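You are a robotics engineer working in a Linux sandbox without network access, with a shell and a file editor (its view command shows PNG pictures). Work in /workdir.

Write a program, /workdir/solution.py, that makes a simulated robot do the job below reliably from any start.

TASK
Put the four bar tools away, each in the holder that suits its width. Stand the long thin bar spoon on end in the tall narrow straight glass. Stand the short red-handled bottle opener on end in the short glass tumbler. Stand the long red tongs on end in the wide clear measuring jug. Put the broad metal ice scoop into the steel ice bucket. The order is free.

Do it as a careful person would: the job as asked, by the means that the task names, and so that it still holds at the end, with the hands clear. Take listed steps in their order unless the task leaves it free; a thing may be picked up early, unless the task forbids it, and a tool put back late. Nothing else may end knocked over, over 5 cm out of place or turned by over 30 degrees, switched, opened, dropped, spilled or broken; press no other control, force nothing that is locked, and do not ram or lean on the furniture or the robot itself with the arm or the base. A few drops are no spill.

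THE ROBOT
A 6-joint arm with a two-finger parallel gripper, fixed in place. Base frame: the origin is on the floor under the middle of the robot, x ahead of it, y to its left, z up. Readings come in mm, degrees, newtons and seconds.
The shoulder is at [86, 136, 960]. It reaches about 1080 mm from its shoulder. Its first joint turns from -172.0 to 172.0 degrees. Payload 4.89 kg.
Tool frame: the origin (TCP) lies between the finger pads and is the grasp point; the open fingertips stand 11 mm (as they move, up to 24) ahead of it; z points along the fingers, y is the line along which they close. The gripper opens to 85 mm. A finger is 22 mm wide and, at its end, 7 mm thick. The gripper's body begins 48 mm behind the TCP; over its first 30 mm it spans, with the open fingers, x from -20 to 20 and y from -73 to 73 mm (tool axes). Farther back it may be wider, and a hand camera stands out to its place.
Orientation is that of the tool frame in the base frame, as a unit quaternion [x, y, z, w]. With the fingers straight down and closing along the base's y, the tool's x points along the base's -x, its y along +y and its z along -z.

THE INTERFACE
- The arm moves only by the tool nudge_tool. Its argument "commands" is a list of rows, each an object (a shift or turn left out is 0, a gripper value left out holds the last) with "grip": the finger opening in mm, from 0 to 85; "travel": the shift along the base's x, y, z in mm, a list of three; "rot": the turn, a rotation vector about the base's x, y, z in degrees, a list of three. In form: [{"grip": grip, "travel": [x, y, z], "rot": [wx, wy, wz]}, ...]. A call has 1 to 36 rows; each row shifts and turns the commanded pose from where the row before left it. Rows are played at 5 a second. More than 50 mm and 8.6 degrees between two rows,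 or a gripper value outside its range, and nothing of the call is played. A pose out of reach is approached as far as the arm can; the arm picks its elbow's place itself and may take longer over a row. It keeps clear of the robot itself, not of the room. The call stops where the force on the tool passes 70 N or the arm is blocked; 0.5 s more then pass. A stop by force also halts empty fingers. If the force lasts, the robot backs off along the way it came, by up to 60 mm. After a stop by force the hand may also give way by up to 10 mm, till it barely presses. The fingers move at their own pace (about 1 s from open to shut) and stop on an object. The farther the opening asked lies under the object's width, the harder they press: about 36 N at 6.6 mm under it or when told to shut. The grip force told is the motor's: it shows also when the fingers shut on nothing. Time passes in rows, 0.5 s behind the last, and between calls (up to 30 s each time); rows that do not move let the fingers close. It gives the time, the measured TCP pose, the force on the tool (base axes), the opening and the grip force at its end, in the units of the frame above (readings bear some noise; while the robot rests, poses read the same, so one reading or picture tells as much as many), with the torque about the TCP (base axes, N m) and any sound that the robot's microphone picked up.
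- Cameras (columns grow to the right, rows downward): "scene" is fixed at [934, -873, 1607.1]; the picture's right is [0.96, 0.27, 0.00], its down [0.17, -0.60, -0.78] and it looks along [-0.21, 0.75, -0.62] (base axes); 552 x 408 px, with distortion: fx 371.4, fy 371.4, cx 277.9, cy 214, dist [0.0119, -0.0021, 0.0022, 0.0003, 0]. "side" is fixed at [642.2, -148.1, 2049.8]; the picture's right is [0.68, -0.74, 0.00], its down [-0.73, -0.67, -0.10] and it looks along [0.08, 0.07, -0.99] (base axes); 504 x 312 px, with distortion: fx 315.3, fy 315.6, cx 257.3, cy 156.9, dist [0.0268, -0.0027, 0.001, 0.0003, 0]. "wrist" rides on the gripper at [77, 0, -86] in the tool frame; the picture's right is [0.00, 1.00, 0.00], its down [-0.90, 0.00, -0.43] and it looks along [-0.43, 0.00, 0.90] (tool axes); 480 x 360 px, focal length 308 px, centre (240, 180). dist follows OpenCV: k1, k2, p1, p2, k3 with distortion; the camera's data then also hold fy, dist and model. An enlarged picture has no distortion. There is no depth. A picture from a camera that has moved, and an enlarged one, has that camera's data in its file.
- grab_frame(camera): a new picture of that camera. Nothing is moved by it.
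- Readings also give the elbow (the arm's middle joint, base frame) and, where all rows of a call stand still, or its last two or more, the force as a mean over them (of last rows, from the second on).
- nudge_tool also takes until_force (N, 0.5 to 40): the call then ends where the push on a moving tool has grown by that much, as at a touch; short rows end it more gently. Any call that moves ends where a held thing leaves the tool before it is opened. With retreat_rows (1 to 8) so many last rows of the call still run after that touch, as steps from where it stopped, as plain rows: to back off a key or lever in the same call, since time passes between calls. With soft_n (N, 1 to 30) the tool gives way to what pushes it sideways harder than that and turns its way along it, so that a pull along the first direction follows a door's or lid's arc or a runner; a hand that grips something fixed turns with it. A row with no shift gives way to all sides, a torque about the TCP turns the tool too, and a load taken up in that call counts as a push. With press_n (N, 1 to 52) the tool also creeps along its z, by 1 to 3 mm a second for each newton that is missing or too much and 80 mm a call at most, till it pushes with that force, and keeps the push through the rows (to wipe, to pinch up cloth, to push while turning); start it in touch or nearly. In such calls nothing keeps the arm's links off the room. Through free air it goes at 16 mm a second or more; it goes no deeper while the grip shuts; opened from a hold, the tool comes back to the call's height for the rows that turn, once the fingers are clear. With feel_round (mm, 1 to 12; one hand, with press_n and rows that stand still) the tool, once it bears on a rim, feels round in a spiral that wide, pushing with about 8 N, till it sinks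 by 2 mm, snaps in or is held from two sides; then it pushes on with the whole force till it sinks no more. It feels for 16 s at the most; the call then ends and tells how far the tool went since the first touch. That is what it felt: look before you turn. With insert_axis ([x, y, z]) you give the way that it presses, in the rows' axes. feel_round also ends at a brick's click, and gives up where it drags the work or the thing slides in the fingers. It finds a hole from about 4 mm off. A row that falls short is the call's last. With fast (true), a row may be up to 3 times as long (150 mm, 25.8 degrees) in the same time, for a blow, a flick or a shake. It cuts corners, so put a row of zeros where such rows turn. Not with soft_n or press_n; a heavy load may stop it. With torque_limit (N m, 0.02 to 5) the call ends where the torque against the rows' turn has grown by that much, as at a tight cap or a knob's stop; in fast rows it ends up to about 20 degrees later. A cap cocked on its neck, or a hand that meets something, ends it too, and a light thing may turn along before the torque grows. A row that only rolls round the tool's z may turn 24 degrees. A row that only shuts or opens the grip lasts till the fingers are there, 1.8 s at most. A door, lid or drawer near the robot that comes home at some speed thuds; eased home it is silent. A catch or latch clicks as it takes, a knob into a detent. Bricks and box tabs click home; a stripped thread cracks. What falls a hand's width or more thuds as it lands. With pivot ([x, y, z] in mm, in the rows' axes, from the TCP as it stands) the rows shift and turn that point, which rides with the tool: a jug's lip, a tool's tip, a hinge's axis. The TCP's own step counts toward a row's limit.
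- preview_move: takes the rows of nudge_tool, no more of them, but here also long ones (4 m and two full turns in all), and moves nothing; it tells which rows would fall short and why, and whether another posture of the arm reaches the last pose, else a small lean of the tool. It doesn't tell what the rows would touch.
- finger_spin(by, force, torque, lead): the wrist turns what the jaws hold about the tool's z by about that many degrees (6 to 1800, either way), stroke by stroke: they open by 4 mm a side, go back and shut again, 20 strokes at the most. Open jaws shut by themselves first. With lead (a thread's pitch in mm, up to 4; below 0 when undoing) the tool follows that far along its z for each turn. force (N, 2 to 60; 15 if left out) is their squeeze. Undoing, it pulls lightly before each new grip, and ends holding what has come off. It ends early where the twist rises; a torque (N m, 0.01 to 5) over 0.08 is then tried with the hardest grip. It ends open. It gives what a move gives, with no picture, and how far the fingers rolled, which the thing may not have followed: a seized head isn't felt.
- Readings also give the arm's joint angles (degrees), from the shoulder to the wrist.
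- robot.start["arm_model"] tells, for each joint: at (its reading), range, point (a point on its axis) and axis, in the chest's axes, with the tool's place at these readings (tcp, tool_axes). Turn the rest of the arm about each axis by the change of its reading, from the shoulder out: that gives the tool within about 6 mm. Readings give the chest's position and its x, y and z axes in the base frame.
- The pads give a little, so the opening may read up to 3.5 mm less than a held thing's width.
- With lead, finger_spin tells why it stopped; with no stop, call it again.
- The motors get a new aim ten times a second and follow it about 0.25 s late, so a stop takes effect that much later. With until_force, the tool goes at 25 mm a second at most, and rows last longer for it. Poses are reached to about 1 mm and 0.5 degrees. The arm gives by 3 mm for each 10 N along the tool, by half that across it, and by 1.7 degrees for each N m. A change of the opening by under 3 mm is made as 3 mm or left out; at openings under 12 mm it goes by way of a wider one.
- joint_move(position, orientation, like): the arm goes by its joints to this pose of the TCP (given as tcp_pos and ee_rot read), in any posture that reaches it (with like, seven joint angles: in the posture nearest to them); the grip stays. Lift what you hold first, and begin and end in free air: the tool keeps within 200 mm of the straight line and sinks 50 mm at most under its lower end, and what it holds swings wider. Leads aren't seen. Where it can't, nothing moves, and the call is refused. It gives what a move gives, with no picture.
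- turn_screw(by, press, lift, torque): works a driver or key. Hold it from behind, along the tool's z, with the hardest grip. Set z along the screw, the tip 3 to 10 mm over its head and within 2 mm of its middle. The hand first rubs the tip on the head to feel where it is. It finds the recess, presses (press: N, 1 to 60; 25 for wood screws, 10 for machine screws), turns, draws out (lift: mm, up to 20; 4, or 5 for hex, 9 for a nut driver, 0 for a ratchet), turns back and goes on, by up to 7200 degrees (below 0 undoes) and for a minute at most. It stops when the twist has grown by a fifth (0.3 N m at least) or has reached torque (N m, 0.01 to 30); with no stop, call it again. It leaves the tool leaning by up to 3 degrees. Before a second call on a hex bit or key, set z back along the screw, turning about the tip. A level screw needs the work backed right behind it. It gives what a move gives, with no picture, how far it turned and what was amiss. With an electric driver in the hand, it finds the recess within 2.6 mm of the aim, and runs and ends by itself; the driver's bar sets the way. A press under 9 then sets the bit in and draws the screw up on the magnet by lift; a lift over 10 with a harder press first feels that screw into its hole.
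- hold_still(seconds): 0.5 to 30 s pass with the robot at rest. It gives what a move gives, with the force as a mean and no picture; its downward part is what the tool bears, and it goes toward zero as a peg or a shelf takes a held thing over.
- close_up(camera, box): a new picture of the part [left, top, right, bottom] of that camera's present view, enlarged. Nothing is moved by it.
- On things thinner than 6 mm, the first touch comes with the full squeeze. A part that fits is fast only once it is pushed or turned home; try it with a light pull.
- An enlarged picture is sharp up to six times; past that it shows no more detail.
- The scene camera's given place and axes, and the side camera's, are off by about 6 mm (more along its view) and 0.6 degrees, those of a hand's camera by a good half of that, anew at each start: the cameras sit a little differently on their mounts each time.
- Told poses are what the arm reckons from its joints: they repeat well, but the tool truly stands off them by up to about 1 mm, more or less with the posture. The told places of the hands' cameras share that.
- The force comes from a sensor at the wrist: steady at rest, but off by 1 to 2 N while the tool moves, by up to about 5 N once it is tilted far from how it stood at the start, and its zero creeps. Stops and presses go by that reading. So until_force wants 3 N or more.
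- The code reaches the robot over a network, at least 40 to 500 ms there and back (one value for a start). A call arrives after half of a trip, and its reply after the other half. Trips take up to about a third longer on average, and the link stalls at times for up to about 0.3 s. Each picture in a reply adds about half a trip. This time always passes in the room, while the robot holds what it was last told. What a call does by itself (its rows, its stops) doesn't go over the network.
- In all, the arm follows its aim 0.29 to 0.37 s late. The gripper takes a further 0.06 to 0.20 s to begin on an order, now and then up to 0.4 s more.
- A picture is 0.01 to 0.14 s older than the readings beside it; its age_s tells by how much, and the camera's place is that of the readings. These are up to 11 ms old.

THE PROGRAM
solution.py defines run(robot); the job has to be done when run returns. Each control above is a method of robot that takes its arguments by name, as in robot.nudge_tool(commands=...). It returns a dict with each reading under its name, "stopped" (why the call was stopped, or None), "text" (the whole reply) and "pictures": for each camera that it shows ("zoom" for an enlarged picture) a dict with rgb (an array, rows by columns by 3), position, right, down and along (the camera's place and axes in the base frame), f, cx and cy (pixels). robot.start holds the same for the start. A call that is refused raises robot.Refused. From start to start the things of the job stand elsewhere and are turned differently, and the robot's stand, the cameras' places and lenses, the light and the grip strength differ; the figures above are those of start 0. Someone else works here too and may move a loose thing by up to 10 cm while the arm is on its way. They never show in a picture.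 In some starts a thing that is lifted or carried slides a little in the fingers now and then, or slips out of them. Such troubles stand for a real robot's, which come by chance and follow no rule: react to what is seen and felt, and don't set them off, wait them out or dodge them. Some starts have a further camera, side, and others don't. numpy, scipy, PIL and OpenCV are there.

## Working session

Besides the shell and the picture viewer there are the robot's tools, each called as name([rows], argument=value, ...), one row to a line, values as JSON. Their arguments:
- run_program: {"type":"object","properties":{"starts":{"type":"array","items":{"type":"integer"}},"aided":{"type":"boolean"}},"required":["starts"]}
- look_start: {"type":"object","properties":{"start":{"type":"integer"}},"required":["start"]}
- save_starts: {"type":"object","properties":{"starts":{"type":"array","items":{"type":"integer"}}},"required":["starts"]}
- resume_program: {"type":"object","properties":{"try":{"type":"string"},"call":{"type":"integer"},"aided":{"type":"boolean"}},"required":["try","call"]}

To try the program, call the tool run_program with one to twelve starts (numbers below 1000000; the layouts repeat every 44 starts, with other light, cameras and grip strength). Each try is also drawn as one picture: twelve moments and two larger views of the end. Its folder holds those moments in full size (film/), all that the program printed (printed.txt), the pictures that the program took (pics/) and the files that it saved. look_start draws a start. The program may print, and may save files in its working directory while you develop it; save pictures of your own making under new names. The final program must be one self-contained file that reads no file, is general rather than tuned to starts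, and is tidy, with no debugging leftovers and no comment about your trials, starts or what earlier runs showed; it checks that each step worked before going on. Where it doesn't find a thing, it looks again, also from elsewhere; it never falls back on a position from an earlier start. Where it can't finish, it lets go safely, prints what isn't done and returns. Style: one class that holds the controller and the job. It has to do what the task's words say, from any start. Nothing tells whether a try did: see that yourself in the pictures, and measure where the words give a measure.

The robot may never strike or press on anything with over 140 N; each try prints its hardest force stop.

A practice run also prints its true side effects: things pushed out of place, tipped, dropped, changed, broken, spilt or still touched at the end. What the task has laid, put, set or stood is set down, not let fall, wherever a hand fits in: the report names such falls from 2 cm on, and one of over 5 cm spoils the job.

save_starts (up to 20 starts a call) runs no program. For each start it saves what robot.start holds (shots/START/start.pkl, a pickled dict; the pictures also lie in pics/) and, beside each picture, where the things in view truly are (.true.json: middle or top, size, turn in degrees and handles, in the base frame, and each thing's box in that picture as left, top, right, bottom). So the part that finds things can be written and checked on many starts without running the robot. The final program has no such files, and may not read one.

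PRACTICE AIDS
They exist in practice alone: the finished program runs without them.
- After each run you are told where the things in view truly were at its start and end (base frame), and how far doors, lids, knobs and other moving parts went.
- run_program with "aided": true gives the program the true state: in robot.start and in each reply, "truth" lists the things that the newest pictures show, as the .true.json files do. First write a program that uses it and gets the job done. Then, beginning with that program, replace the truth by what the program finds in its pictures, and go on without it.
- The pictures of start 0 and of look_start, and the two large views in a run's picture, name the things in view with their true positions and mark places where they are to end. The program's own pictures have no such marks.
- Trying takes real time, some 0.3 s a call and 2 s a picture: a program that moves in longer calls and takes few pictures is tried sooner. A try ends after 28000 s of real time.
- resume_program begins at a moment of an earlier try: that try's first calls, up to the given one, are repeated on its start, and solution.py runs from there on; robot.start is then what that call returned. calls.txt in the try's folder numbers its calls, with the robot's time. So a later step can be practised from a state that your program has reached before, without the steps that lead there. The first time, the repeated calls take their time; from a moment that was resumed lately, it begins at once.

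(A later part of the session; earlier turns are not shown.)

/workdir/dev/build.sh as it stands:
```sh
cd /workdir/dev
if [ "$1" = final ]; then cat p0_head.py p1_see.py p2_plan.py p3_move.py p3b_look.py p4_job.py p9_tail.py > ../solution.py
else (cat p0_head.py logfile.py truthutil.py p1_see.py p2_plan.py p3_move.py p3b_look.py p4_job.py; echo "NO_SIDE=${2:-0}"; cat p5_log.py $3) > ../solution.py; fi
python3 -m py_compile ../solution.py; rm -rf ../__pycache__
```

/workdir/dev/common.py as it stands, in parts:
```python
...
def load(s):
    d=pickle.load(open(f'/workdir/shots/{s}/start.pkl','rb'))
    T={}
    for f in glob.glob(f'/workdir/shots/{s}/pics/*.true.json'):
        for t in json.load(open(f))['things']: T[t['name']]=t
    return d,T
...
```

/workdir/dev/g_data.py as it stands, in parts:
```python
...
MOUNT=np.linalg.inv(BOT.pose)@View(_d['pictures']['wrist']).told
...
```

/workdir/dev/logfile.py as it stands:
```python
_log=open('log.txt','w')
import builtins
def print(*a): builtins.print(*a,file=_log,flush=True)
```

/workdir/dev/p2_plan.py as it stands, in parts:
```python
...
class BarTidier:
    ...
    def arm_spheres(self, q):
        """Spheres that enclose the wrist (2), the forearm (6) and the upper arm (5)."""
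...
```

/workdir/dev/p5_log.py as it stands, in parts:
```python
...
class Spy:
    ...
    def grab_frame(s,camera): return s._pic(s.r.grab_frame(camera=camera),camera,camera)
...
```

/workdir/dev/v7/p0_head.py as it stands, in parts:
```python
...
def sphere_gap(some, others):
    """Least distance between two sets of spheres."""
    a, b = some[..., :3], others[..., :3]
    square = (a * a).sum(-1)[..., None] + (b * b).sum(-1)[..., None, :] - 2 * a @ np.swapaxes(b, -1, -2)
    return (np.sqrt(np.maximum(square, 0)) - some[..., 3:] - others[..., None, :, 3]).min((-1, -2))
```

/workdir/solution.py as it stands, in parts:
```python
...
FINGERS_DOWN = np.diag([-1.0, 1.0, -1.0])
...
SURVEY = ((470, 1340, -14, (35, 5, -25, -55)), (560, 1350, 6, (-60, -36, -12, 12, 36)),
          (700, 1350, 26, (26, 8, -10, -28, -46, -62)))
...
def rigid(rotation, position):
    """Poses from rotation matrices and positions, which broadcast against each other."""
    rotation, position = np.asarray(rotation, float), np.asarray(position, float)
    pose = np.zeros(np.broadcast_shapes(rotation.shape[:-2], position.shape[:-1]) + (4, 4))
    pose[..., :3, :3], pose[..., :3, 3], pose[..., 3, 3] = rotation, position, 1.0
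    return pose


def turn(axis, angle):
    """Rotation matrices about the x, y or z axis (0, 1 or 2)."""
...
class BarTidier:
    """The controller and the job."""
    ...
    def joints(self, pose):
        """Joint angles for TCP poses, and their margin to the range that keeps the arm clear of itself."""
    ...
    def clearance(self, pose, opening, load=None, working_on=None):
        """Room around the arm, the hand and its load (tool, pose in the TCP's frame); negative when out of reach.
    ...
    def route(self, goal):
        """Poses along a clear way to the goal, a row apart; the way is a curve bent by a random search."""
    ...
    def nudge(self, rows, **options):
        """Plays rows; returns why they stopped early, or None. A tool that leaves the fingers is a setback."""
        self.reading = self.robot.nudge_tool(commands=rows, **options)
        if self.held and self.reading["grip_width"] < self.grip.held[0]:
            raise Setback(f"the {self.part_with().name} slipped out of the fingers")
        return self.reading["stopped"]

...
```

```bash
cd /workdir; python3 - <<'E'
import pickle,json,glob,numpy as np
for s in [314,6,50]+list(range(0,44)):
    d=pickle.load(open(f'shots/{s}/start.pkl','rb'))
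    T={}
    for f in glob.glob(f'shots/{s}/pics/*.true.json'):
        j=json.load(open(f))
        for t in (j if isinstance(j,list) else j.get('things',[])): T[t['name']]=t
    def c(n): return np.round(T[n]['centre'][:2]).astype(int).tolist() if n in T else None
    print(s,np.round(d['tcp_pos']).astype(int).tolist(),np.round(d['joint angles']).astype(int).tolist(),'bucket',c('ice bucket'),'spoon',c('bar spoon'),'scene',np.round(d['pictures']['scene']['position']).astype(int).tolist())
d=pickle.load(open('shots/314/start.pkl','rb'))
print({k:v for k,v in d.items() if k not in('pictures',)})
E
```

```text
314 [100, -558, 1231] [-100, 8, 0, 68, 76, 90, -100] bucket [911, -21] spoon [419, -795] scene [452, 297, 1912]
6 [377, -94, 1353] [-40, -16, 0, 71, 55, 90, -40] bucket [911, -21] spoon [419, -795] scene [498, -1088, 1867]
50 [388, 10, 1335] [-22, -18, 0, 75, 57, 90, -22] bucket [911, -21] spoon [419, -795] scene [-188, -764, 1640]
0 [381, 76, 1329] [-11, -18, 0, 76, 58, 90, -11] bucket [905, 80] spoon [718, -370] scene [934, -873, 1607]
1 [379, 80, 1347] [-10, -17, 0, 72, 56, 90, -10] bucket [906, 343] spoon [472, -359] scene [614, -816, 1731]
2 [370, 119, 1330] [-3, -18, 0, 76, 58, 90, -3] bucket [783, 393] spoon [574, -350] scene [703, 729, 1786]
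3 [418, -222, 1270] [-50, -9, 0, 79, 70, 90, -50] bucket [928, 246] spoon [543, -410] scene [1014, 512, 1822]
4 [463, 107, 1271] [-4, -10, 0, 80, 70, 90, -4] bucket [920, 396] spoon [416, -278] scene [885, -712, 1722]
5 [263, -449, 1231] [-82, -1, 0, 78, 77, 90, -81] bucket [944, 104] spoon [508, -473] scene [930, -876, 1680]
6 [377, -94, 1353] [-40, -16, 0, 71, 55, 90, -40] bucket [911, -21] spoon [419, -795] scene [498, -1088, 1867]
7 [408, 232, 1252] [15, -11, 0, 84, 73, 90, 15] bucket [931, 240] spoon [532, -462] scene [515, -784, 1776]
8 [356, -155, 1353] [-51, -16, 0, 70, 55, 90, -51] bucket [815, 374] spoon [629, -361] scene [498, 677, 1824]
9 [398, 294, 1261] [24, -6, 0, 78, 72, 90, 24] bucket [906, 295] spoon [759, -423] scene [692, -792, 1823]
10 [382, 66, 1303] [-12, -20, 0, 82, 62, 90, -12] bucket [857, 475] spoon [643, -214] scene [910, 784, 1827]
11 [315, -227, 1299] [-65, -18, 0, 82, 63, 90, -65] bucket [829, 439] spoon [560, -328] scene [628, 675, 1920]
12 [466, 87, 1266] [-7, -10, 0, 81, 71, 90, -7] bucket [968, 317] spoon [681, -370] scene [896, 821, 1656]
13 [328, 208, 1352] [15, -15, 0, 70, 55, 90, 15] bucket [838, 323] spoon [624, -412] scene [564, -847, 1764]
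14 [419, -222, 1275] [-50, -9, 0, 79, 70, 90, -50] bucket [995, 374] spoon [814, -437] scene [704, 828, 1665]
15 [366, -302, 1292] [-63, -7, 0, 74, 67, 90, -63] bucket [926, 354] spoon [490, -245] scene [885, 767, 1707]
16 [265, -394, 1231] [-80, -8, 0, 84, 76, 90, -80] bucket [892, 42] spoon [511, -521] scene [433, 485, 1686]
17 [455, -133, 1269] [-37, -10, 0, 80, 70, 90, -38] bucket [942, 335] spoon [451, -349] scene [7, 753, 2058]
18 [346, 177, 1301] [8, -19, 0, 82, 62, 90, 8] bucket [963, 374] spoon [564, -434] scene [1134, -714, 1766]
19 [356, -313, 1294] [-65, -7, 0, 74, 67, 90, -65] bucket [958, 369] spoon [601, -178] scene [372, 608, 1855]
20 [471, -56, 1270] [-27, -10, 0, 80, 70, 90, -27] bucket [881, 337] spoon [637, -190] scene [813, -665, 1680]
21 [480, -289, 1257] [-50, 2, 0, 71, 73, 90, -50] bucket [844, 419] spoon [539, -358] scene [471, 816, 1736]
22 [327, 209, 1356] [15, -15, 0, 70, 55, 90, 15] bucket [709, 312] spoon [506, -402] scene [553, -735, 1825]
23 [346, 174, 1358] [8, -15, 0, 69, 54, 90, 8] bucket [811, 404] spoon [755, -185] scene [839, 666, 1866]
24 [338, -191, 1336] [-58, -17, 0, 74, 58, 90, -58] bucket [817, 272] spoon [636, -414] scene [1004, 607, 1936]
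25 [452, -174, 1267] [-42, -9, 0, 79, 71, 90, -42] bucket [981, 440] spoon [629, -317] scene [720, -683, 1805]
26 [456, 131, 1265] [0, -10, 0, 81, 71, 90, 0] bucket [889, 469] spoon [517, -91] scene [653, -534, 1888]
27 [352, 163, 1292] [6, -20, 0, 83, 64, 90, 6] bucket [770, 385] spoon [576, -421] scene [838, -806, 1725]
28 [479, 0, 1253] [-19, -10, 0, 83, 73, 90, -19] bucket [1014, -5] spoon [650, -543] scene [1136, -882, 1737]
29 [343, -182, 1308] [-56, -18, 0, 80, 61, 90, -56] bucket [825, 335] spoon [711, -145] scene [346, 769, 1627]
30 [422, -216, 1253] [-49, -10, 0, 83, 73, 90, -49] bucket [909, 147] spoon [371, -592] scene [564, 901, 1927]
31 [458, -72, 1252] [-30, -12, 0, 85, 72, 90, -29] bucket [897, 333] spoon [427, -320] scene [201, 805, 1589]
32 [472, -48, 1251] [-26, -11, 0, 84, 73, 90, -26] bucket [983, 329] spoon [583, -436] scene [1356, -138, 1918]
33 [353, -256, 1317] [-61, -11, 0, 73, 62, 90, -61] bucket [941, 355] spoon [727, -375] scene [927, -799, 1638]
34 [292, 256, 1333] [25, -16, 0, 74, 58, 90, 25] bucket [890, 451] spoon [622, -343] scene [952, -734, 1717]
35 [403, -303, 1258] [-58, -5, 0, 78, 73, 90, -58] bucket [859, 373] spoon [761, -225] scene [861, -547, 1942]
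36 [305, -363, 1313] [-74, -5, 0, 69, 64, 90, -74] bucket [959, 321] spoon [561, -500] scene [600, 752, 1727]
37 [424, 81, 1258] [-8, -16, 0, 87, 70, 90, -8] bucket [842, 394] spoon [615, -403] scene [783, 774, 1787]
38 [436, -186, 1265] [-45, -10, 0, 81, 71, 90, -45] bucket [919, 351] spoon [498, -393] scene [819, -681, 1879]
39 [470, -65, 1278] [-28, -10, 0, 79, 69, 90, -28] bucket [864, 387] spoon [655, -355] scene [890, -846, 1674]
40 [292, 254, 1347] [25, -15, 0, 71, 56, 90, 25] bucket [926, 411] spoon [631, -305] scene [949, 640, 1888]
41 [392, -268, 1270] [-57, -9, 0, 79, 70, 90, -57] bucket [978, 202] spoon [733, -360] scene [605, -858, 1624]
42 [314, 227, 1360] [19, -14, 0, 68, 54, 90, 19] bucket [998, 259] spoon [520, -296] scene [1070, 676, 1711]
43 [388, -12, 1328] [-26, -18, 0, 76, 58, 90, -26] bucket [900, 222] spoon [465, -388] scene [836, 527, 1870]
{'stopped': None, 'text': 't: 0.0\ntcp_pos: [100.2, -558.3, 1231.2]\nee_rot: [0.0, 1.0, 0.0, 0.0]\ncontact_force: [0.0, 0.0, 0.0]\nwrist_torque: [0.0, 0.0, 0.0]\ngrip_width: 85.3\ngripper_force: 0.1\njoint angles: [-99.7, 8.5, 0.0, 67.9, 76.3, 90.0, -99.7]\nelbow: [55.9, -62.9, 1379.9]\nchest position: [0.0, 0.3, 960.1]\nchest axes: [[1.0, 0.0, 0.0], [0.0, 1.0, 0.0], [0.0, 0.0, 1.0]]', 't': 0.0, 'tcp_pos': [100.2, -558.3, 1231.2], 'ee_rot': [0.0, 1.0, 0.0, 0.0], 'contact_force': [0.0, 0.0, 0.0], 'wrist_torque': [0.0, 0.0, 0.0], 'grip_width': 85.3, 'gripper_force': 0.1, 'joint angles': [-99.7, 8.5, 0.0, 67.9, 76.3, 90.0, -99.7], 'elbow': [55.9, -62.9, 1379.9], 'chest position': [0.0, 0.3, 960.1], 'chest axes': [[1.0, 0.0, 0.0], [0.0, 1.0, 0.0], [0.0, 0.0, 1.0]], 'arm_model': {'at': [-99.74, 8.46, 0.0, 67.86, 76.33, 89.99, -99.74], 'range': [[-170.0, 170.0], [-95.0, 112.0], [0.0, 0.0], [2.0, 164.0], [-66.0, 273.0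], [-170.0, 170.0], [-175.0, 175.0]], 'point': [[60.0, 0.0, 0.0], [196.0, -23.3, 0.0], [196.0, -23.3, 0.0], [56.3, -62.8, 420.4], [-8.1, -438.2, 513.1], [117.1, -459.7, 513.1], [100.2, -558.3, 413.1]], 'axis': [[0.0, 0.0, 1.0], [0.9856, -0.1691, 0.0], [0.0, 0.0, 0.0], [0.9856, -0.1691, 0.0], [-0.9856, 0.1691, 0.0], [0.1691, 0.9856, -0.0002], [0.0001, -0.0002, -1.0]], 'slides': [False, False, False, False, False, False, False], 'tcp': [100.2, -558.3, 271.1], 'tool_axes': [[-1.0, -0.0001, -0.0001], [-0.0001, 1.0, -0.0002], [0.0001, -0.0002, -1.0]]}}
```

```bash
cd /workdir/dev; cat > o_314.py <<'E'
from o_data import *
import pickle
P=[]
for f in glob.glob('/workdir/runs/*/pics/000_wrist.json')+glob.glob('/workdir/shots/*/pics/000_wrist.json'):
    j=json.load(open(f)); h=rigid(np.transpose([j['right'],j['down'],j['along']]),j['position'])@np.linalg.inv(MOUNT)
    P.append((round(float(np.degrees(BOT.joints(h)[0][0]))),tuple(np.round(h[:3,3]).astype(int).tolist()),f.split('/')[3]))
P={p[1]:p for p in P}; P=sorted(P.values()); print(len(P)); print(*P[:12],sep='\n'); print(*P[-5:],sep='\n')
class R: start=pickle.load(open('/workdir/shots/314/start.pkl','rb'))
b=BarTidier(R); stray=b.random.uniform(-6,6)
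reach,height,tilt,bearings=SURVEY[0]; bearing=np.radians(bearings[0]+stray)
g=rigid(turn(2, bearing) @ turn(1, -np.radians(tilt)) @ FINGERS_DOWN, np.r_[b.base[:2], height] + turn(2, bearing) @ (reach, 0, 0))
for p in b.route(g): print(np.round(p[:3,3]),np.round(np.degrees(b.joints(p)[0])),b.clearance(p,85).round())
E
python3 o_314.py; cat > x_314.py <<'E'
def run(robot):
    b=BarTidier(robot); stray=b.random.uniform(-6,6)
    reach,height,tilt,bearings=SURVEY[0]; bearing=np.radians(bearings[0]+stray)
    g=rigid(turn(2, bearing) @ turn(1, -np.radians(tilt)) @ FINGERS_DOWN, np.r_[b.base[:2], height] + turn(2, bearing) @ (reach, 0, 0))
    for k in range(2):
        poses=b.route(g); way=np.concatenate([[b.pose], poses])
        turns = Rotation.from_matrix(way[1:, :3, :3] @ np.swapaxes(way[:-1, :3, :3], 1, 2))
        rows = [{"travel": shift.tolist(), "rot": rot.tolist()} for shift, rot in zip(np.diff(way[:, :3, 3], axis=0), turns.as_rotvec(degrees=True))]
        print('PREVIEW',robot.preview_move(commands=rows)['text'][:900])
        b.nudge(rows); print('MOVE',b.reading['text'][:1200])
    robot.grab_frame(camera='scene')
E
sh build.sh final; cat x_314.py >> ../solution.py
```

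```text
193
(-100, (100, -558, 1231), '314')
(-86, (215, -323, 1287), '045_start308')
(-83, (234, -309, 1342), '036_start252')
(-82, (262, -449, 1231), '5')
(-81, (246, -300, 1298), '023_start198')
(-81, (252, -353, 1344), '023_start183')
(-80, (251, -296, 1286), '040_start242')
(-80, (265, -394, 1231), '16')
(-80, (267, -410, 1261), '039_start271')
(-79, (252, -296, 1351), '045_start305')
(-75, (272, -277, 1356), '024_start204')
(-75, (298, -372, 1231), '039_start233')
(27, (286, 262, 1287), '048_start323')
(27, (326, 285, 1324), '016_start134')
(29, (275, 272, 1323), '022_start171')
(32, (264, 284, 1293), '040_start246')
(34, (329, 339, 1231), '036_start257')
[ 105. -546. 1233.] [ -99.    7.   70.   77.   90. -100.] 100.0
[ 116. -520. 1236.] [ -99.    3.   73.   77.   90. -100.] 100.0
[ 130. -484. 1241.] [ -97.   -2.   77.   77.   91. -100.] 100.0
[ 145. -448. 1246.] [ -96.   -6.   81.   76.   91. -100.] 100.0
[ 159. -411. 1250.] [ -94.  -11.   84.   75.   92. -100.] 100.0
[ 174. -375. 1255.] [ -92.  -15.   87.   74.   92. -100.] 100.0
[ 188. -339. 1260.] [-89. -19.  89.  72.  93. -98.] 99.0
[ 203. -302. 1264.] [-85. -22.  90.  70.  94. -97.] 99.0
[ 218. -266. 1269.] [-81. -25.  91.  68.  94. -94.] 99.0
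[ 232. -230. 1274.] [-76. -27.  91.  66.  95. -91.] 99.0
[ 247. -193. 1279.] [-70. -29.  91.  64.  96. -86.] 98.0
[ 261. -157. 1283.] [-63. -30.  90.  61.  97. -80.] 98.0
[ 276. -121. 1288.] [-54. -30.  89.  59.  97. -73.] 90.0
[ 291.  -84. 1293.] [-44. -29.  88.  58.  98. -65.] 79.0
[ 305.  -48. 1297.] [-35. -27.  86.  56.  98. -57.] 71.0
[ 320.  -12. 1302.] [-25. -25.  84.  55.  98. -49.] 65.0
[ 334.   25. 1307.] [-16. -22.  81.  53.  98. -42.] 61.0
[ 349.   61. 1312.] [ -9. -18.  78.  52.  97. -35.] 60.0
[ 363.   97. 1316.] [ -2. -14.  74.  51.  97. -30.] 61.0
[ 378.  134. 1321.] [  4.  -9.  69.  50.  96. -25.] 62.0
[ 393.  170. 1326.] [ 10.  -5.  64.  49.  95. -22.] 64.0
[ 407.  206. 1330.] [ 14.   0.  59.  47.  95. -19.] 65.0
[ 422.  243. 1335.] [ 18.   6.  52.  45.  94. -16.] 65.0
[ 432.  268. 1338.] [ 21.  10.  46.  43.  94. -15.] 65.0
[ 437.  281. 1340.] [ 22.  12.  43.  42.  94. -14.] 64.0
```

run_program(starts=[314], aided=true)

```text
start 314: the program ran to its end; ended at 4 s after 5 calls; force stops 0; side effects: none; picture: runs/050_start314/film.png
truly, at the start (base frame, mm): bar spoon middle [419.0, -795.0, 854.0], turned 1.0 degrees; tall glass middle [592.0, -598.0, 925.0], turned -105.0 degrees; bottle opener middle [601.0, -471.0, 862.0], turned 44.0 degrees; tumbler middle [450.0, -685.0, 896.0], turned 12.0 degrees; tongs middle [529.0, -300.0, 865.0], turned 15.0 degrees; measuring jug middle [855.0, -376.0, 922.0], turned -18.0 degrees; ice scoop middle [399.0, -89.0, 871.0], turned -139.0 degrees; ice bucket middle [911.0, -21.0, 945.0], turned -51.0 degrees
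truly, at the end (base frame, mm): bar spoon middle [419.0, -795.0, 854.0], turned 1.0 degrees; tall glass middle [592.0, -598.0, 925.0], turned -105.0 degrees; bottle opener middle [601.0, -471.0, 862.0], turned 44.0 degrees; tumbler middle [450.0, -685.0, 896.0], turned 12.0 degrees; tongs middle [529.0, -300.0, 865.0], turned 15.0 degrees; measuring jug middle [855.0, -376.0, 922.0], turned -18.0 degrees; ice scoop middle [399.0, -89.0, 871.0], turned -139.0 degrees; ice bucket middle [911.0, -21.0, 945.0], turned -51.0 degrees
PREVIEW would fall short: row 6, 7, 8, 9, 10, 11, 12, 13, 14, 15, 16, 17, 18, 19, 20, 21, 22, 23, 24, 25 (row 6: the arm would meet the robot's body; short by 10.0 mm and 0.0 degrees; another posture of the arm reaches the last pose)
MOVE t: 2.4
tcp_pos: [170.3, -384.0, 1253.5]
ee_rot: [-0.067, 0.997, -0.016, -0.023]
contact_force: [0.0, 0.4, 0.0]
wrist_torque: [-0.06, 0.01, 0.01]
grip_width: 85.3
gripper_force: 0.1
joint angles: [-92.0, -13.9, 0.0, 86.3, 74.4, 92.4, -99.7]
elbow: [71.0, 102.1, 1372.0]
out of reach, approached as far as the arm can: row 6 (row 6: the arm would meet the robot's body; short by 10.0 mm and 0.0 degrees)
joints allow a turn about the tool's z of: [270.0, -70.0]
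chest position: [0.0, 0.4, 960.1]
chest axes: [[1.0, 0.0001, 0.0], [-0.0001, 1.0, 0.0], [0.0, 0.0, 1.0]]
PREVIEW would fall short: row 1, 2, 3, 4, 5, 6, 7, 8, 9, 10, 11, 12, 13, 14, 15, 16, 17, 18, 19, 20, 21 (row 1: the arm would meet the robot's body; short by 12.0 mm and 1.0 degrees; another posture of the arm reaches the last pose)
MOVE t: 3.9
tcp_pos: [170.4, -384.1, 1253.5]
ee_rot: [-0.066, 0.997, -0.015, -0.022]
contact_force: [-0.1, 0.2, 0.2]
wrist_torque: [-0.04, -0.01, 0.01]
grip_width: 85.3
gripper_force: 0.0
joint angles: [-92.1, -13.9, 0.0, 86.2, 74.2, 92.3, -99.7]
elbow: [71.1, 102.0, 1373.0]
out of reach, approached as far as the arm can: row 1 (row 1: the arm would meet the robot's body; short by 12.0 mm and 1.0 degrees)
joints allow a turn about the tool's z of: [270.0, -70.0]
chest position: [0.0, 0.3, 960.1]
chest axes: [[1.0, 0.0, 0.0], [0.0, 1.0, 0.0], [0.0, 0.0, 1.0]]
```

```bash
cd /workdir/dev; cat > x_map.py <<'E'
import re
def run(robot):
    b=BarTidier(robot)
    def fk(pan,lift,elbow):
        pan,lift,elbow=np.radians([pan,lift,elbow])
        out=b.upper_arm*np.sin(lift)+b.forearm*np.sin(lift+elbow)+b.wrist_link; high=b.upper_arm*np.cos(lift)+b.forearm*np.cos(lift+elbow)
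        return rigid(turn(2,pan)@FINGERS_DOWN,b.base+turn(2,pan)@(out,b.offsets[5],high-b.hand_length))
    q0=np.degrees(b.joints(b.pose)[0])
    res=[]
    for pan in list(range(-140,-20,10))+[0,20,40,60,70,80,90,100,120]:
        n=int(abs(pan-q0[0])/20)+1
        Q=[(q0[0],25,60)]+[(p,25,60) for p in np.linspace(q0[0],pan,n+1)[1:]]
        lifts=np.arange(20,-62,-4)
        Q+=[(pan,l,100-l if l<0 else 100-2*l) for l in lifts]
        way=np.array([b.pose]+[fk(*q) for q in Q])
        turns = Rotation.from_matrix(way[1:, :3, :3] @ np.swapaxes(way[:-1, :3, :3], 1, 2))
        rows = [{"travel": shift.tolist(), "rot": rot.tolist()} for shift, rot in zip(np.diff(way[:, :3, 3], axis=0), turns.as_rotvec(degrees=True))]
        try: t=robot.preview_move(commands=rows)['text']
        except robot.Refused as e: t='refused '+str(e)[:60]
        m=re.search(r'short: row (\d+)',t); why=re.search(r'\(row \d+: ([^;]*)',t)
        res.append(f"{pan}:{tuple(np.round(Q[int(m.group(1))-1]).astype(int).tolist()) if m else t[:30]}{' '+why.group(1)[-14:] if why else ''}")
    print(' | '.join(res))
E
sh build.sh final; cat x_map.py >> ../solution.py; sed -n 1,60p room.py | cut -c1-200
```

```text
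from common import *
# register every layout to start 0 using the counter plane seen from the overhead camera
def ortho(c): return plane(c,[0,0,850],[1,0,0],[0,1,0],(200,1500),(-1300,800),0.4)
def feat(im):
    f=im.astype(np.float32); v=f.mean(2)+1; valid=(v>3).astype(np.float32)
    valid=cv2.erode(valid,np.ones((9,9)))
    l=np.log(v+5); l=cv2.GaussianBlur(l,(0,0),2)
    g=np.hypot(cv2.Sobel(l,5,1,0),cv2.Sobel(l,5,0,1)); g=np.minimum(g,.5)
    ch=(f.max(2)-f.min(2))/v; ch=np.minimum(cv2.GaussianBlur(ch,(0,0),2),.6)
    o=(g+ch*.5); o=o-cv2.GaussianBlur(o*valid,(0,0),15)/(cv2.GaussianBlur(valid,(0,0),15)+1e-3)
    return o*valid
def reg(F,ref):
    best=(-1e9,)
    for a in np.arange(-30,30,1.):
        M=cv2.getRotationMatrix2D((260,420),a,1); G=cv2.warpAffine(F,M,F.shape[::-1])
        s=cv2.matchTemplate(cv2.copyMakeBorder(ref,180,180,120,120,0),G,cv2.TM_CCORR)
        _,m,_,l=cv2.minMaxLoc(s)
        if m>best[0]: M=M.copy(); M[:,2]+=[l[0]-120,l[1]-180]; best=(m,M)
    return best[1]
ims=[ortho(load(s)[0]['pictures']['side']) for s in range(44)]; Fs=[feat(i) for i in ims]
ref=Fs[0]
for it in range(2):
    Ms=[reg(F,ref) for F in Fs]
    ref=np.mean([cv2.warpAffine(F,M,F.shape[::-1]) for F,M in zip(Fs,Ms)],0).astype(np.float32)
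W=np.array([cv2.warpAffine(i,M,i.shape[1::-1]) for i,M in zip(ims,Ms)]).astype(np.float32); W[W.sum(-1)<10]=np.nan
med=np.nan_to_num(np.nanmedian(W,0)).astype(np.uint8); med=cv2.resize(med,None,fx=1.5,fy=1.5)
S=np.array([[.4,0,-80],[0,.4,520],[0,0,1]]); A=[np.linalg.inv(S)@np.vstack([M,[0,0,1]])@S for M in Ms]
pickle.dump(A,open('room.pkl','wb'))
col={'tall glass':(255,0,0),'tumbler':(0,200,0),'measuring jug':(0,200,255),'ice bucket':(255,0,255)}
px=lambda p:tuple(int(v) for v in (S@p)[:2]*1.5)
for s in range(44):
    T=load(s)[1]
    for n,t in T.items():
        p=A[s]@np.r_[t['centre'][:2],1]
        cv2.circle(med,px(p),4 if n in col else 2,col.get(n,(0,0,255)),-1)
for x in range(300,1500,100): cv2.putText(med,str(x),(px([x,0,1])[0]-12,12),0,.4,(0,255,255)); cv2.line(med,px([x,-1300,1]),px([x,-1260,1]),(0,255,255))
for y in range(-1200,800,100): cv2.putText(med,str(y),(0,px([0,y,1])[1]+4),0,.4,(0,255,255))
cv2.imwrite('../view/a.png',med)
print([(round(np.degrees(np.arctan2(a[1,0],a[0,0]))),int(a[0,2]),int(a[1,2])) for a in A])
```

run_program(starts=[314,301], aided=true)

```text
start 314: the program ran to its end; ended at 6 s after 21 calls; force stops 0; side effects: none; picture: runs/051_start314/film.png
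truly, at the start (base frame, mm): bar spoon middle [419.0, -795.0, 854.0], turned 1.0 degrees; tall glass middle [592.0, -598.0, 925.0], turned -105.0 degrees; bottle opener middle [601.0, -471.0, 862.0], turned 44.0 degrees; tumbler middle [450.0, -685.0, 896.0], turned 12.0 degrees; tongs middle [529.0, -300.0, 865.0], turned 15.0 degrees; measuring jug middle [855.0, -376.0, 922.0], turned -18.0 degrees; ice scoop middle [399.0, -89.0, 871.0], turned -139.0 degrees; ice bucket middle [911.0, -21.0, 945.0], turned -51.0 degrees
truly, at the end (base frame, mm): bar spoon middle [419.0, -795.0, 854.0], turned 1.0 degrees; tall glass middle [592.0, -598.0, 925.0], turned -105.0 degrees; bottle opener middle [601.0, -471.0, 862.0], turned 44.0 degrees; tumbler middle [450.0, -685.0, 896.0], turned 12.0 degrees; tongs middle [529.0, -300.0, 865.0], turned 15.0 degrees; measuring jug middle [855.0, -376.0, 922.0], turned -18.0 degrees; ice scoop middle [399.0, -89.0, 871.0], turned -139.0 degrees; ice bucket middle [911.0, -21.0, 945.0], turned -51.0 degrees
-140:(-113, 25, 60) e robot's body | -130:(-115, 25, 60) e robot's body | -120:(-120, 25, 60) e robot's body | -110:(-110, 20, 60) e robot's body | -100:(-100, -52, 152) e robot's body | -90:(-90, -52, 152) e robot's body | -80:(-80, -52, 152) e robot's body | -70:(-70, -52, 152) e robot's body | -60:(-60, -52, 152) e robot's body | -50:(-50, -52, 152) e robot's body | -40:(-40, -52, 152) e robot's body | -30:(-30, -52, 152) e robot's body | 0:(0, -52, 152) e robot's body | 20:(20, -52, 152) e robot's body | 40:(40, -20, 120) e robot's body | 60:(60, -20, 120) e robot's body | 70:(70, -20, 120) e robot's body | 80:(80, -16, 116) e robot's body | 90:(90, -12, 112) e robot's body | 100:(100, -8, 108) e robot's body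 | 120:(120, 0, 100) e robot's body

start 301: the program ran to its end; ended at 4 s after 21 calls; force stops 0; side effects: none; picture: runs/051_start301/film.png
truly, at the start (base frame, mm): bar spoon middle [615.0, -403.0, 854.0], turned 124.0 degrees; tall glass middle [914.0, -211.0, 925.0], turned -72.0 degrees; bottle opener middle [547.0, -188.0, 862.0], turned -45.0 degrees; tumbler middle [992.0, -1.0, 896.0], turned 168.0 degrees; tongs middle [499.0, 79.0, 865.0], turned -66.0 degrees; measuring jug middle [768.0, 14.0, 922.0], turned -31.0 degrees; ice scoop middle [579.0, 385.0, 871.0], turned 98.0 degrees; ice bucket middle [842.0, 394.0, 945.0], turned 49.0 degrees
truly, at the end (base frame, mm): bar spoon middle [615.0, -403.0, 854.0], turned 124.0 degrees; tall glass middle [914.0, -211.0, 925.0], turned -72.0 degrees; bottle opener middle [547.0, -188.0, 862.0], turned -45.0 degrees; tumbler middle [992.0, -1.0, 896.0], turned 168.0 degrees; tongs middle [499.0, 79.0, 865.0], turned -66.0 degrees; measuring jug middle [768.0, 14.0, 922.0], turned -31.0 degrees; ice scoop middle [579.0, 385.0, 871.0], turned 98.0 degrees; ice bucket middle [842.0, 394.0, 945.0], turned 49.0 degrees
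-140:(-120, 25, 60) e robot's body | -130:(-111, 25, 60) e robot's body | -120:(-120, 25, 60) e robot's body | -110:(-110, 20, 60) e robot's body | -100:(-100, -52, 152) e robot's body | -90:(-90, -52, 152) e robot's body | -80:(-80, -52, 152) e robot's body | -70:(-70, -52, 152) e robot's body | -60:(-60, -52, 152) e robot's body | -50:(-50, -52, 152) e robot's body | -40:(-40, -52, 152) e robot's body | -30:(-30, -52, 152) e robot's body | 0:(0, -52, 152) e robot's body | 20:(20, -52, 152) e robot's body | 40:(40, -20, 120) e robot's body | 60:(60, -20, 120) e robot's body | 70:(70, -20, 120) e robot's body | 80:(80, -16, 116) e robot's body | 90:(90, -12, 112) e robot's body | 100:(100, -8, 108) e robot's body | 120:(120, 0, 100) e robot's body
```

```bash
cd /workdir/dev; cat > x_map.py <<'E'
import re
def run(robot):
    b=BarTidier(robot)
    def fk(pan,out,high):
        pan=np.radians(pan)
        return rigid(turn(2,pan)@FINGERS_DOWN,b.base+turn(2,pan)@(out+b.wrist_link,b.offsets[5],high-b.hand_length))
    q0=np.degrees(b.joints(b.pose)[0])
    print(b.base,b.offsets.round(),b.upper_arm,b.forearm,b.wrist_link,b.hand_length)
    for high in (300,400,450,500,550,600,650,700,750):
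      res=[]
      for pan in (-105,-100,-95,-90,-85,-80,-70,-60,-45,-20):
        n=int(abs(pan-q0[0])/20)+1; top=min(540,np.sqrt(800**2-high**2))
        Q=[(q0[0],540,400)]+[(p,540,400) for p in np.linspace(q0[0],pan,n+1)[1:]]
        Q+=[(pan,o,high) for o in np.arange(top,40,-20)]
        way=np.array([b.pose]+[fk(*q) for q in Q])
        turns = Rotation.from_matrix(way[1:, :3, :3] @ np.swapaxes(way[:-1, :3, :3], 1, 2))
        rows = [{"travel": shift.tolist(), "rot": rot.tolist()} for shift, rot in zip(np.diff(way[:, :3, 3], axis=0), turns.as_rotvec(degrees=True))]
        try: t=robot.preview_move(commands=rows)['text']
        except robot.Refused as e: t='refused '+str(e)[:60]
        m=re.search(r'short: row (\d+)',t); why=re.search(r'\(row \d+: ([^;]*)',t)
        res.append(f"{pan}:{int(Q[int(m.group(1))-1][1]) if m else '-'}{why.group(1)[-4:] if why else ''}")
      print(high,' '.join(res))
E
sh build.sh final; cat x_map.py >> ../solution.py; cd ..; python3 - <<'E'
import glob,json,numpy as np
from PIL import Image
best=[]
for f in glob.glob('shots/*/pics/000_s*.json'):
    if 'true' in f: continue
    j=json.load(open(f)); R=np.array([j['right'],j['down'],j['along']]); 
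    def px(p):
        c=R@(np.array(p)-j['position']); return np.array([j['f']*c[0]/c[2]+j['cx'],j['f']*c[1]/c[2]+j['cy']]) if c[2]>0 else np.array([-1e3,-1e3])
    u=px([-60,-200,1550]); best.append((np.hypot(u[0]-j['cx'],u[1]-j['cy'])/j['cx'],f))
best.sort(); print(best[:4])
o=Image.new('RGB',(1280,960))
for i,(d,f) in enumerate(best[:4]):
    m=Image.open(f[:-5]+'.png').convert('RGB'); m=m.resize((640,int(640*m.size[1]/m.size[0]))); o.paste(m,((i%2)*640,(i//2)*480))
o.save('view/a.png')
E
```

```text
[(np.float64(0.9166757380325387), 'shots/33/pics/000_side.json'), (np.float64(0.9811558275688582), 'shots/26/pics/000_side.json'), (np.float64(1.0014142805924684), 'shots/22/pics/000_side.json'), (np.float64(1.0082861365854665), 'shots/50/pics/000_side.json')]
```

run_program(starts=[301], aided=true)

```text
start 301: the program ran to its end; ended at 17 s after 90 calls; force stops 0; side effects: none; picture: runs/052_start301/film.png
truly, at the start (base frame, mm): bar spoon middle [615.0, -403.0, 854.0], turned 124.0 degrees; tall glass middle [914.0, -211.0, 925.0], turned -72.0 degrees; bottle opener middle [547.0, -188.0, 862.0], turned -45.0 degrees; tumbler middle [992.0, -1.0, 896.0], turned 168.0 degrees; tongs middle [499.0, 79.0, 865.0], turned -66.0 degrees; measuring jug middle [768.0, 14.0, 922.0], turned -31.0 degrees; ice scoop middle [579.0, 385.0, 871.0], turned 98.0 degrees; ice bucket middle [842.0, 394.0, 945.0], turned 49.0 degrees
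truly, at the end (base frame, mm): bar spoon middle [615.0, -403.0, 854.0], turned 124.0 degrees; tall glass middle [914.0, -211.0, 925.0], turned -72.0 degrees; bottle opener middle [547.0, -188.0, 862.0], turned -45.0 degrees; tumbler middle [992.0, -1.0, 896.0], turned 168.0 degrees; tongs middle [499.0, 79.0, 865.0], turned -66.0 degrees; measuring jug middle [768.0, 14.0, 922.0], turned -31.0 degrees; ice scoop middle [579.0, 385.0, 871.0], turned 98.0 degrees; ice bucket middle [842.0, 394.0, 945.0], turned 49.0 degrees
[6.0e+01 1.0e-01 9.6e+02] [  0. 138. 138.   7.   7. 134. 134.] 425.0035717687812 392.0131814876569 100.01288999999998 242.06317999999987
300 -105:- -100:- -95:- -90:- -85:- -80:- -70:- -60:- -45:- -20:-
400 -105:- -100:- -95:- -90:- -85:- -80:- -70:- -60:- -45:- -20:-
450 -105:- -100:- -95:- -90:- -85:- -80:- -70:- -60:- -45:- -20:-
500 -105:340body -100:340body -95:320body -90:- -85:- -80:- -70:- -60:- -45:- -20:-
550 -105:420body -100:380body -95:340body -90:320body -85:200body -80:- -70:- -60:- -45:- -20:-
600 -105:449body -100:429body -95:369body -90:329body -85:309body -80:289body -70:- -60:- -45:- -20:-
650 -105:446body -100:426body -95:386body -90:346body -85:306body -80:266body -70:- -60:- -45:- -20:-
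700 -105:387body -100:387body -95:387body -90:347body -85:- -80:- -70:- -60:- -45:- -20:-
750 -105:278body -100:278body -95:278body -90:278body -85:- -80:- -70:- -60:- -45:- -20:-
```

View /workdir/view/a.png

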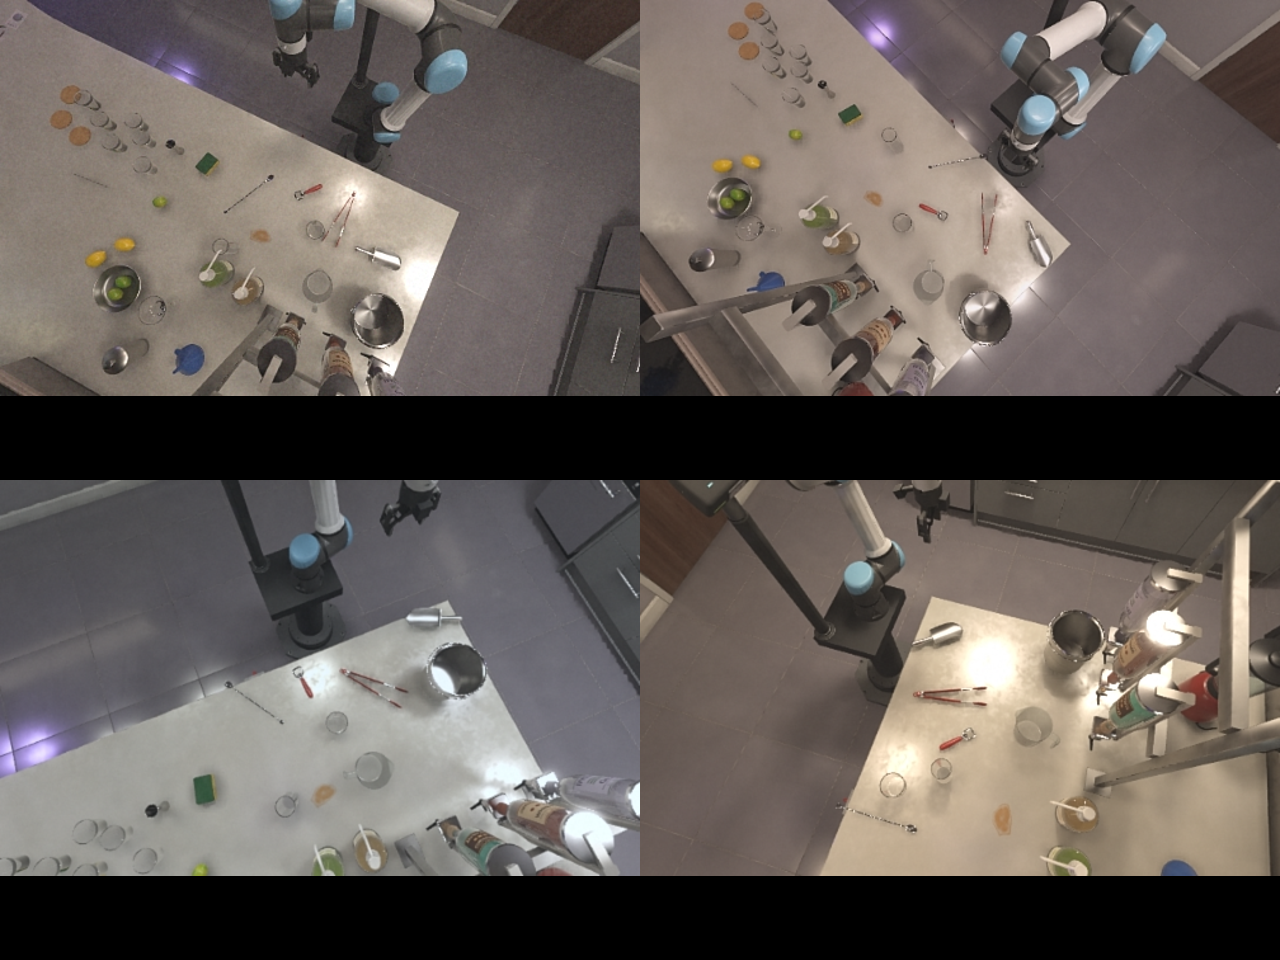

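```bash
cd /workdir/dev; grep -l "did not arrive" ../runs/*/printed.txt ../runs/*/log.txt; cat > o_mast.py <<'E'
from o_data import *
from scipy.optimize import differential_evolution
b=BOT
def fk(pan,out,high):
    pan=np.radians(pan)
    return rigid(turn(2,pan)@FINGERS_DOWN,b.base+turn(2,pan)@(out+b.wrist_link,b.offsets[5],high-b.hand_length))
txt='''300 -105:- -100:- -95:- -90:- -85:- -80:- -70:- -60:- -45:- -20:-
400 -105:- -100:- -95:- -90:- -85:- -80:- -70:- -60:- -45:- -20:-
450 -105:- -100:- -95:- -90:- -85:- -80:- -70:- -60:- -45:- -20:-
500 -105:340body -100:340body -95:320body -90:- -85:- -80:- -70:- -60:- -45:- -20:-
550 -105:420body -100:380body -95:340body -90:320body -85:200body -80:- -70:- -60:- -45:- -20:-
600 -105:449body -100:429body -95:369body -90:329body -85:309body -80:289body -70:- -60:- -45:- -20:-
650 -105:446body -100:426body -95:386body -90:346body -85:306body -80:266body -70:- -60:- -45:- -20:-
700 -105:387body -100:387body -95:387body -90:347body -85:- -80:- -70:- -60:- -45:- -20:-
750 -105:278body -100:278body -95:278body -90:278body -85:- -80:- -70:- -60:- -45:- -20:-'''
bad=[];good=[]
for l in txt.split('\n'):
    w=l.split(); high=int(w[0]); top=min(540,np.sqrt(800**2-high**2))
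    for e in w[1:]:
        pan,o=e.split(':'); pan=int(pan); o=-1 if o=='-' else int(o[:-4])
        if o>0: bad.append(fk(pan,o,high))
        good+=[fk(pan,x,high) for x in np.arange(top,max(o+5,100),-20)]
def sph(P): return b.arm_spheres(b.joints(np.array(P))[0])
B,G=sph(bad),sph(good)
def f(x):
    s=np.array([[*x,0]]); r=sphere_gap(B,s).max(); return np.maximum(r-sphere_gap(G,s),0).sum()
r=differential_evolution(f,[(-300,50),(-450,-100),(1450,1800)],seed=0,maxiter=40); s=np.array([[*r.x,0]]); R=sphere_gap(B,s).max()
print(r.x.round(),R,np.sort(sphere_gap(B,s)-R).round(),np.sort(sphere_gap(G,s)-R)[:30].round())
def fk2(pan,lift,elbow):
    l,e=np.radians([lift,elbow]); return fk(pan,b.upper_arm*np.sin(l)+b.forearm*np.sin(l+e),b.upper_arm*np.cos(l)+b.forearm*np.cos(l+e))
fails={40:-20,60:-20,70:-20,80:-16,90:-12,100:-8,120:0,20:-50,0:-50,-30:-50,-60:-50,-100:-50}
bad2=[fk2(p,l,100-l) for p,l in fails.items() if l>-50]+[fk2(-110,20,60)]
good2=[fk2(p,x,100-x) for p,l in fails.items() for x in range(l+4,1,4)]
B2,G2=sph(bad2),sph(good2)
def pole(x): return np.array([[x[0],x[1],z,0] for z in range(1000,1500,40)])
def f(x):
    r=sphere_gap(B2[:-1],pole(x)).max(); return np.maximum(r-sphere_gap(G2,pole(x)),0).sum()+np.maximum(r-sphere_gap(G,pole(x)),0).sum()
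r2=differential_evolution(f,[(-300,50),(-350,-100)],seed=0,maxiter=30); R2=sphere_gap(B2[:-1],pole(r2.x)).max()
print(r2.x.round(),R2,(sphere_gap(B2,pole(r2.x))-R2).round(),np.sort(sphere_gap(G2,pole(r2.x))-R2)[:10].round())
S=[rigid(turn(2, br) @ turn(1, -np.radians(t)) @ FINGERS_DOWN, np.r_[b.base[:2], h] + turn(2, br) @ (re_, 0, 0)) for re_,h,t,bs in SURVEY for br in np.radians([min(bs)-6,max(bs)+6])]
print((sphere_gap(sph(S),s)-R).round(),(sphere_gap(sph(S),pole(r2.x))-R2).round())
print('stall',sphere_gap(b.arm_spheres(np.radians([-92.0,-13.9,86.3,74.4,92.4,-99.7])),s)-R)
E
python3 o_mast.py
```

```text
../runs/031_start187/printed.txt
../runs/033_start214/printed.txt
../runs/048_start314/printed.txt
../runs/026_start5/log.txt
[ -17. -265. 1571.] 60.29433810027106 [-89. -74. -53. -48. -42. -41. -40. -39. -36. -33. -31. -29. -29. -28.
 -25. -24. -23. -18. -17. -14. -12. -10.  -7.  -2.  -0.  -0.  -0.   0.] [-39. -34. -34. -32. -31. -31. -29. -25. -22. -22. -21. -20. -20. -19.
 -19. -16. -15. -15. -15. -15. -15. -13. -13. -12. -12. -12. -11. -11.
 -11. -11.]
[ -65. -129.] 4.890521407367402 [-25. -20.   0. -18. -22. -17.  -7.  16.] [ 0.  2.  5.  6. 10. 13. 18. 20. 20. 21.]
[ 45. 278.  28. 272.  69. 303.] [ 94. 197.  87. 195.  86. 207.]
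stall -26.366608725893627
```

```bash
cd /workdir/dev; grep -h "did not arrive" ../runs/031_start187/printed.txt ../runs/033_start214/printed.txt ../runs/026_start5/log.txt | cut -c1-250; cat >> o_mast.py <<'E'
for M in ([(-60,-250,1580,110)],[(-50,-270,1570,100),(-50,-170,1570,100)],[(-40,-290,1570,85),(-40,-190,1570,85)]):
    M=np.array(M+[(-75,-150,z,25) for z in range(1000,1500,60)],float)
    print(M[0],np.sort(sphere_gap(B,M))[-4:].round(),sphere_gap(B2,M).round(),(sphere_gap(G,M)<12).mean().round(2),sphere_gap(sph(S),M).round(),sphere_gap(b.arm_spheres(np.radians([-99.7,8.5,67.9,76.3,90,-99.7])),M).round())
E
python3 o_mast.py | tail -3
```

```text
Setback: the arm did not arrive (None).
Setback: the arm did not arrive (None).
Setback the arm did not arrive (None)
[ -60. -250. 1580.  110.] [-18. -16. -10.  -5.] [-22. -24. -12. -24. -23. -16.  -4.   4.] 0.14 [ 39. 199.  22. 197.  56. 210.] -4.0
[ -50. -270. 1570.  100.] [-26. -23.  -8.  -8.] [-22. -24. -12. -24. -23. -16.  -4.   4.] 0.2 [ 35. 186.  17. 179.  51. 210.] -10.0
[ -40. -290. 1570.   85.] [-22. -21.  -5.  -3.] [-22. -24. -12. -24. -23. -16.  -4.   4.] 0.16 [ 41. 199.  23. 197.  54. 210.] -3.0
```

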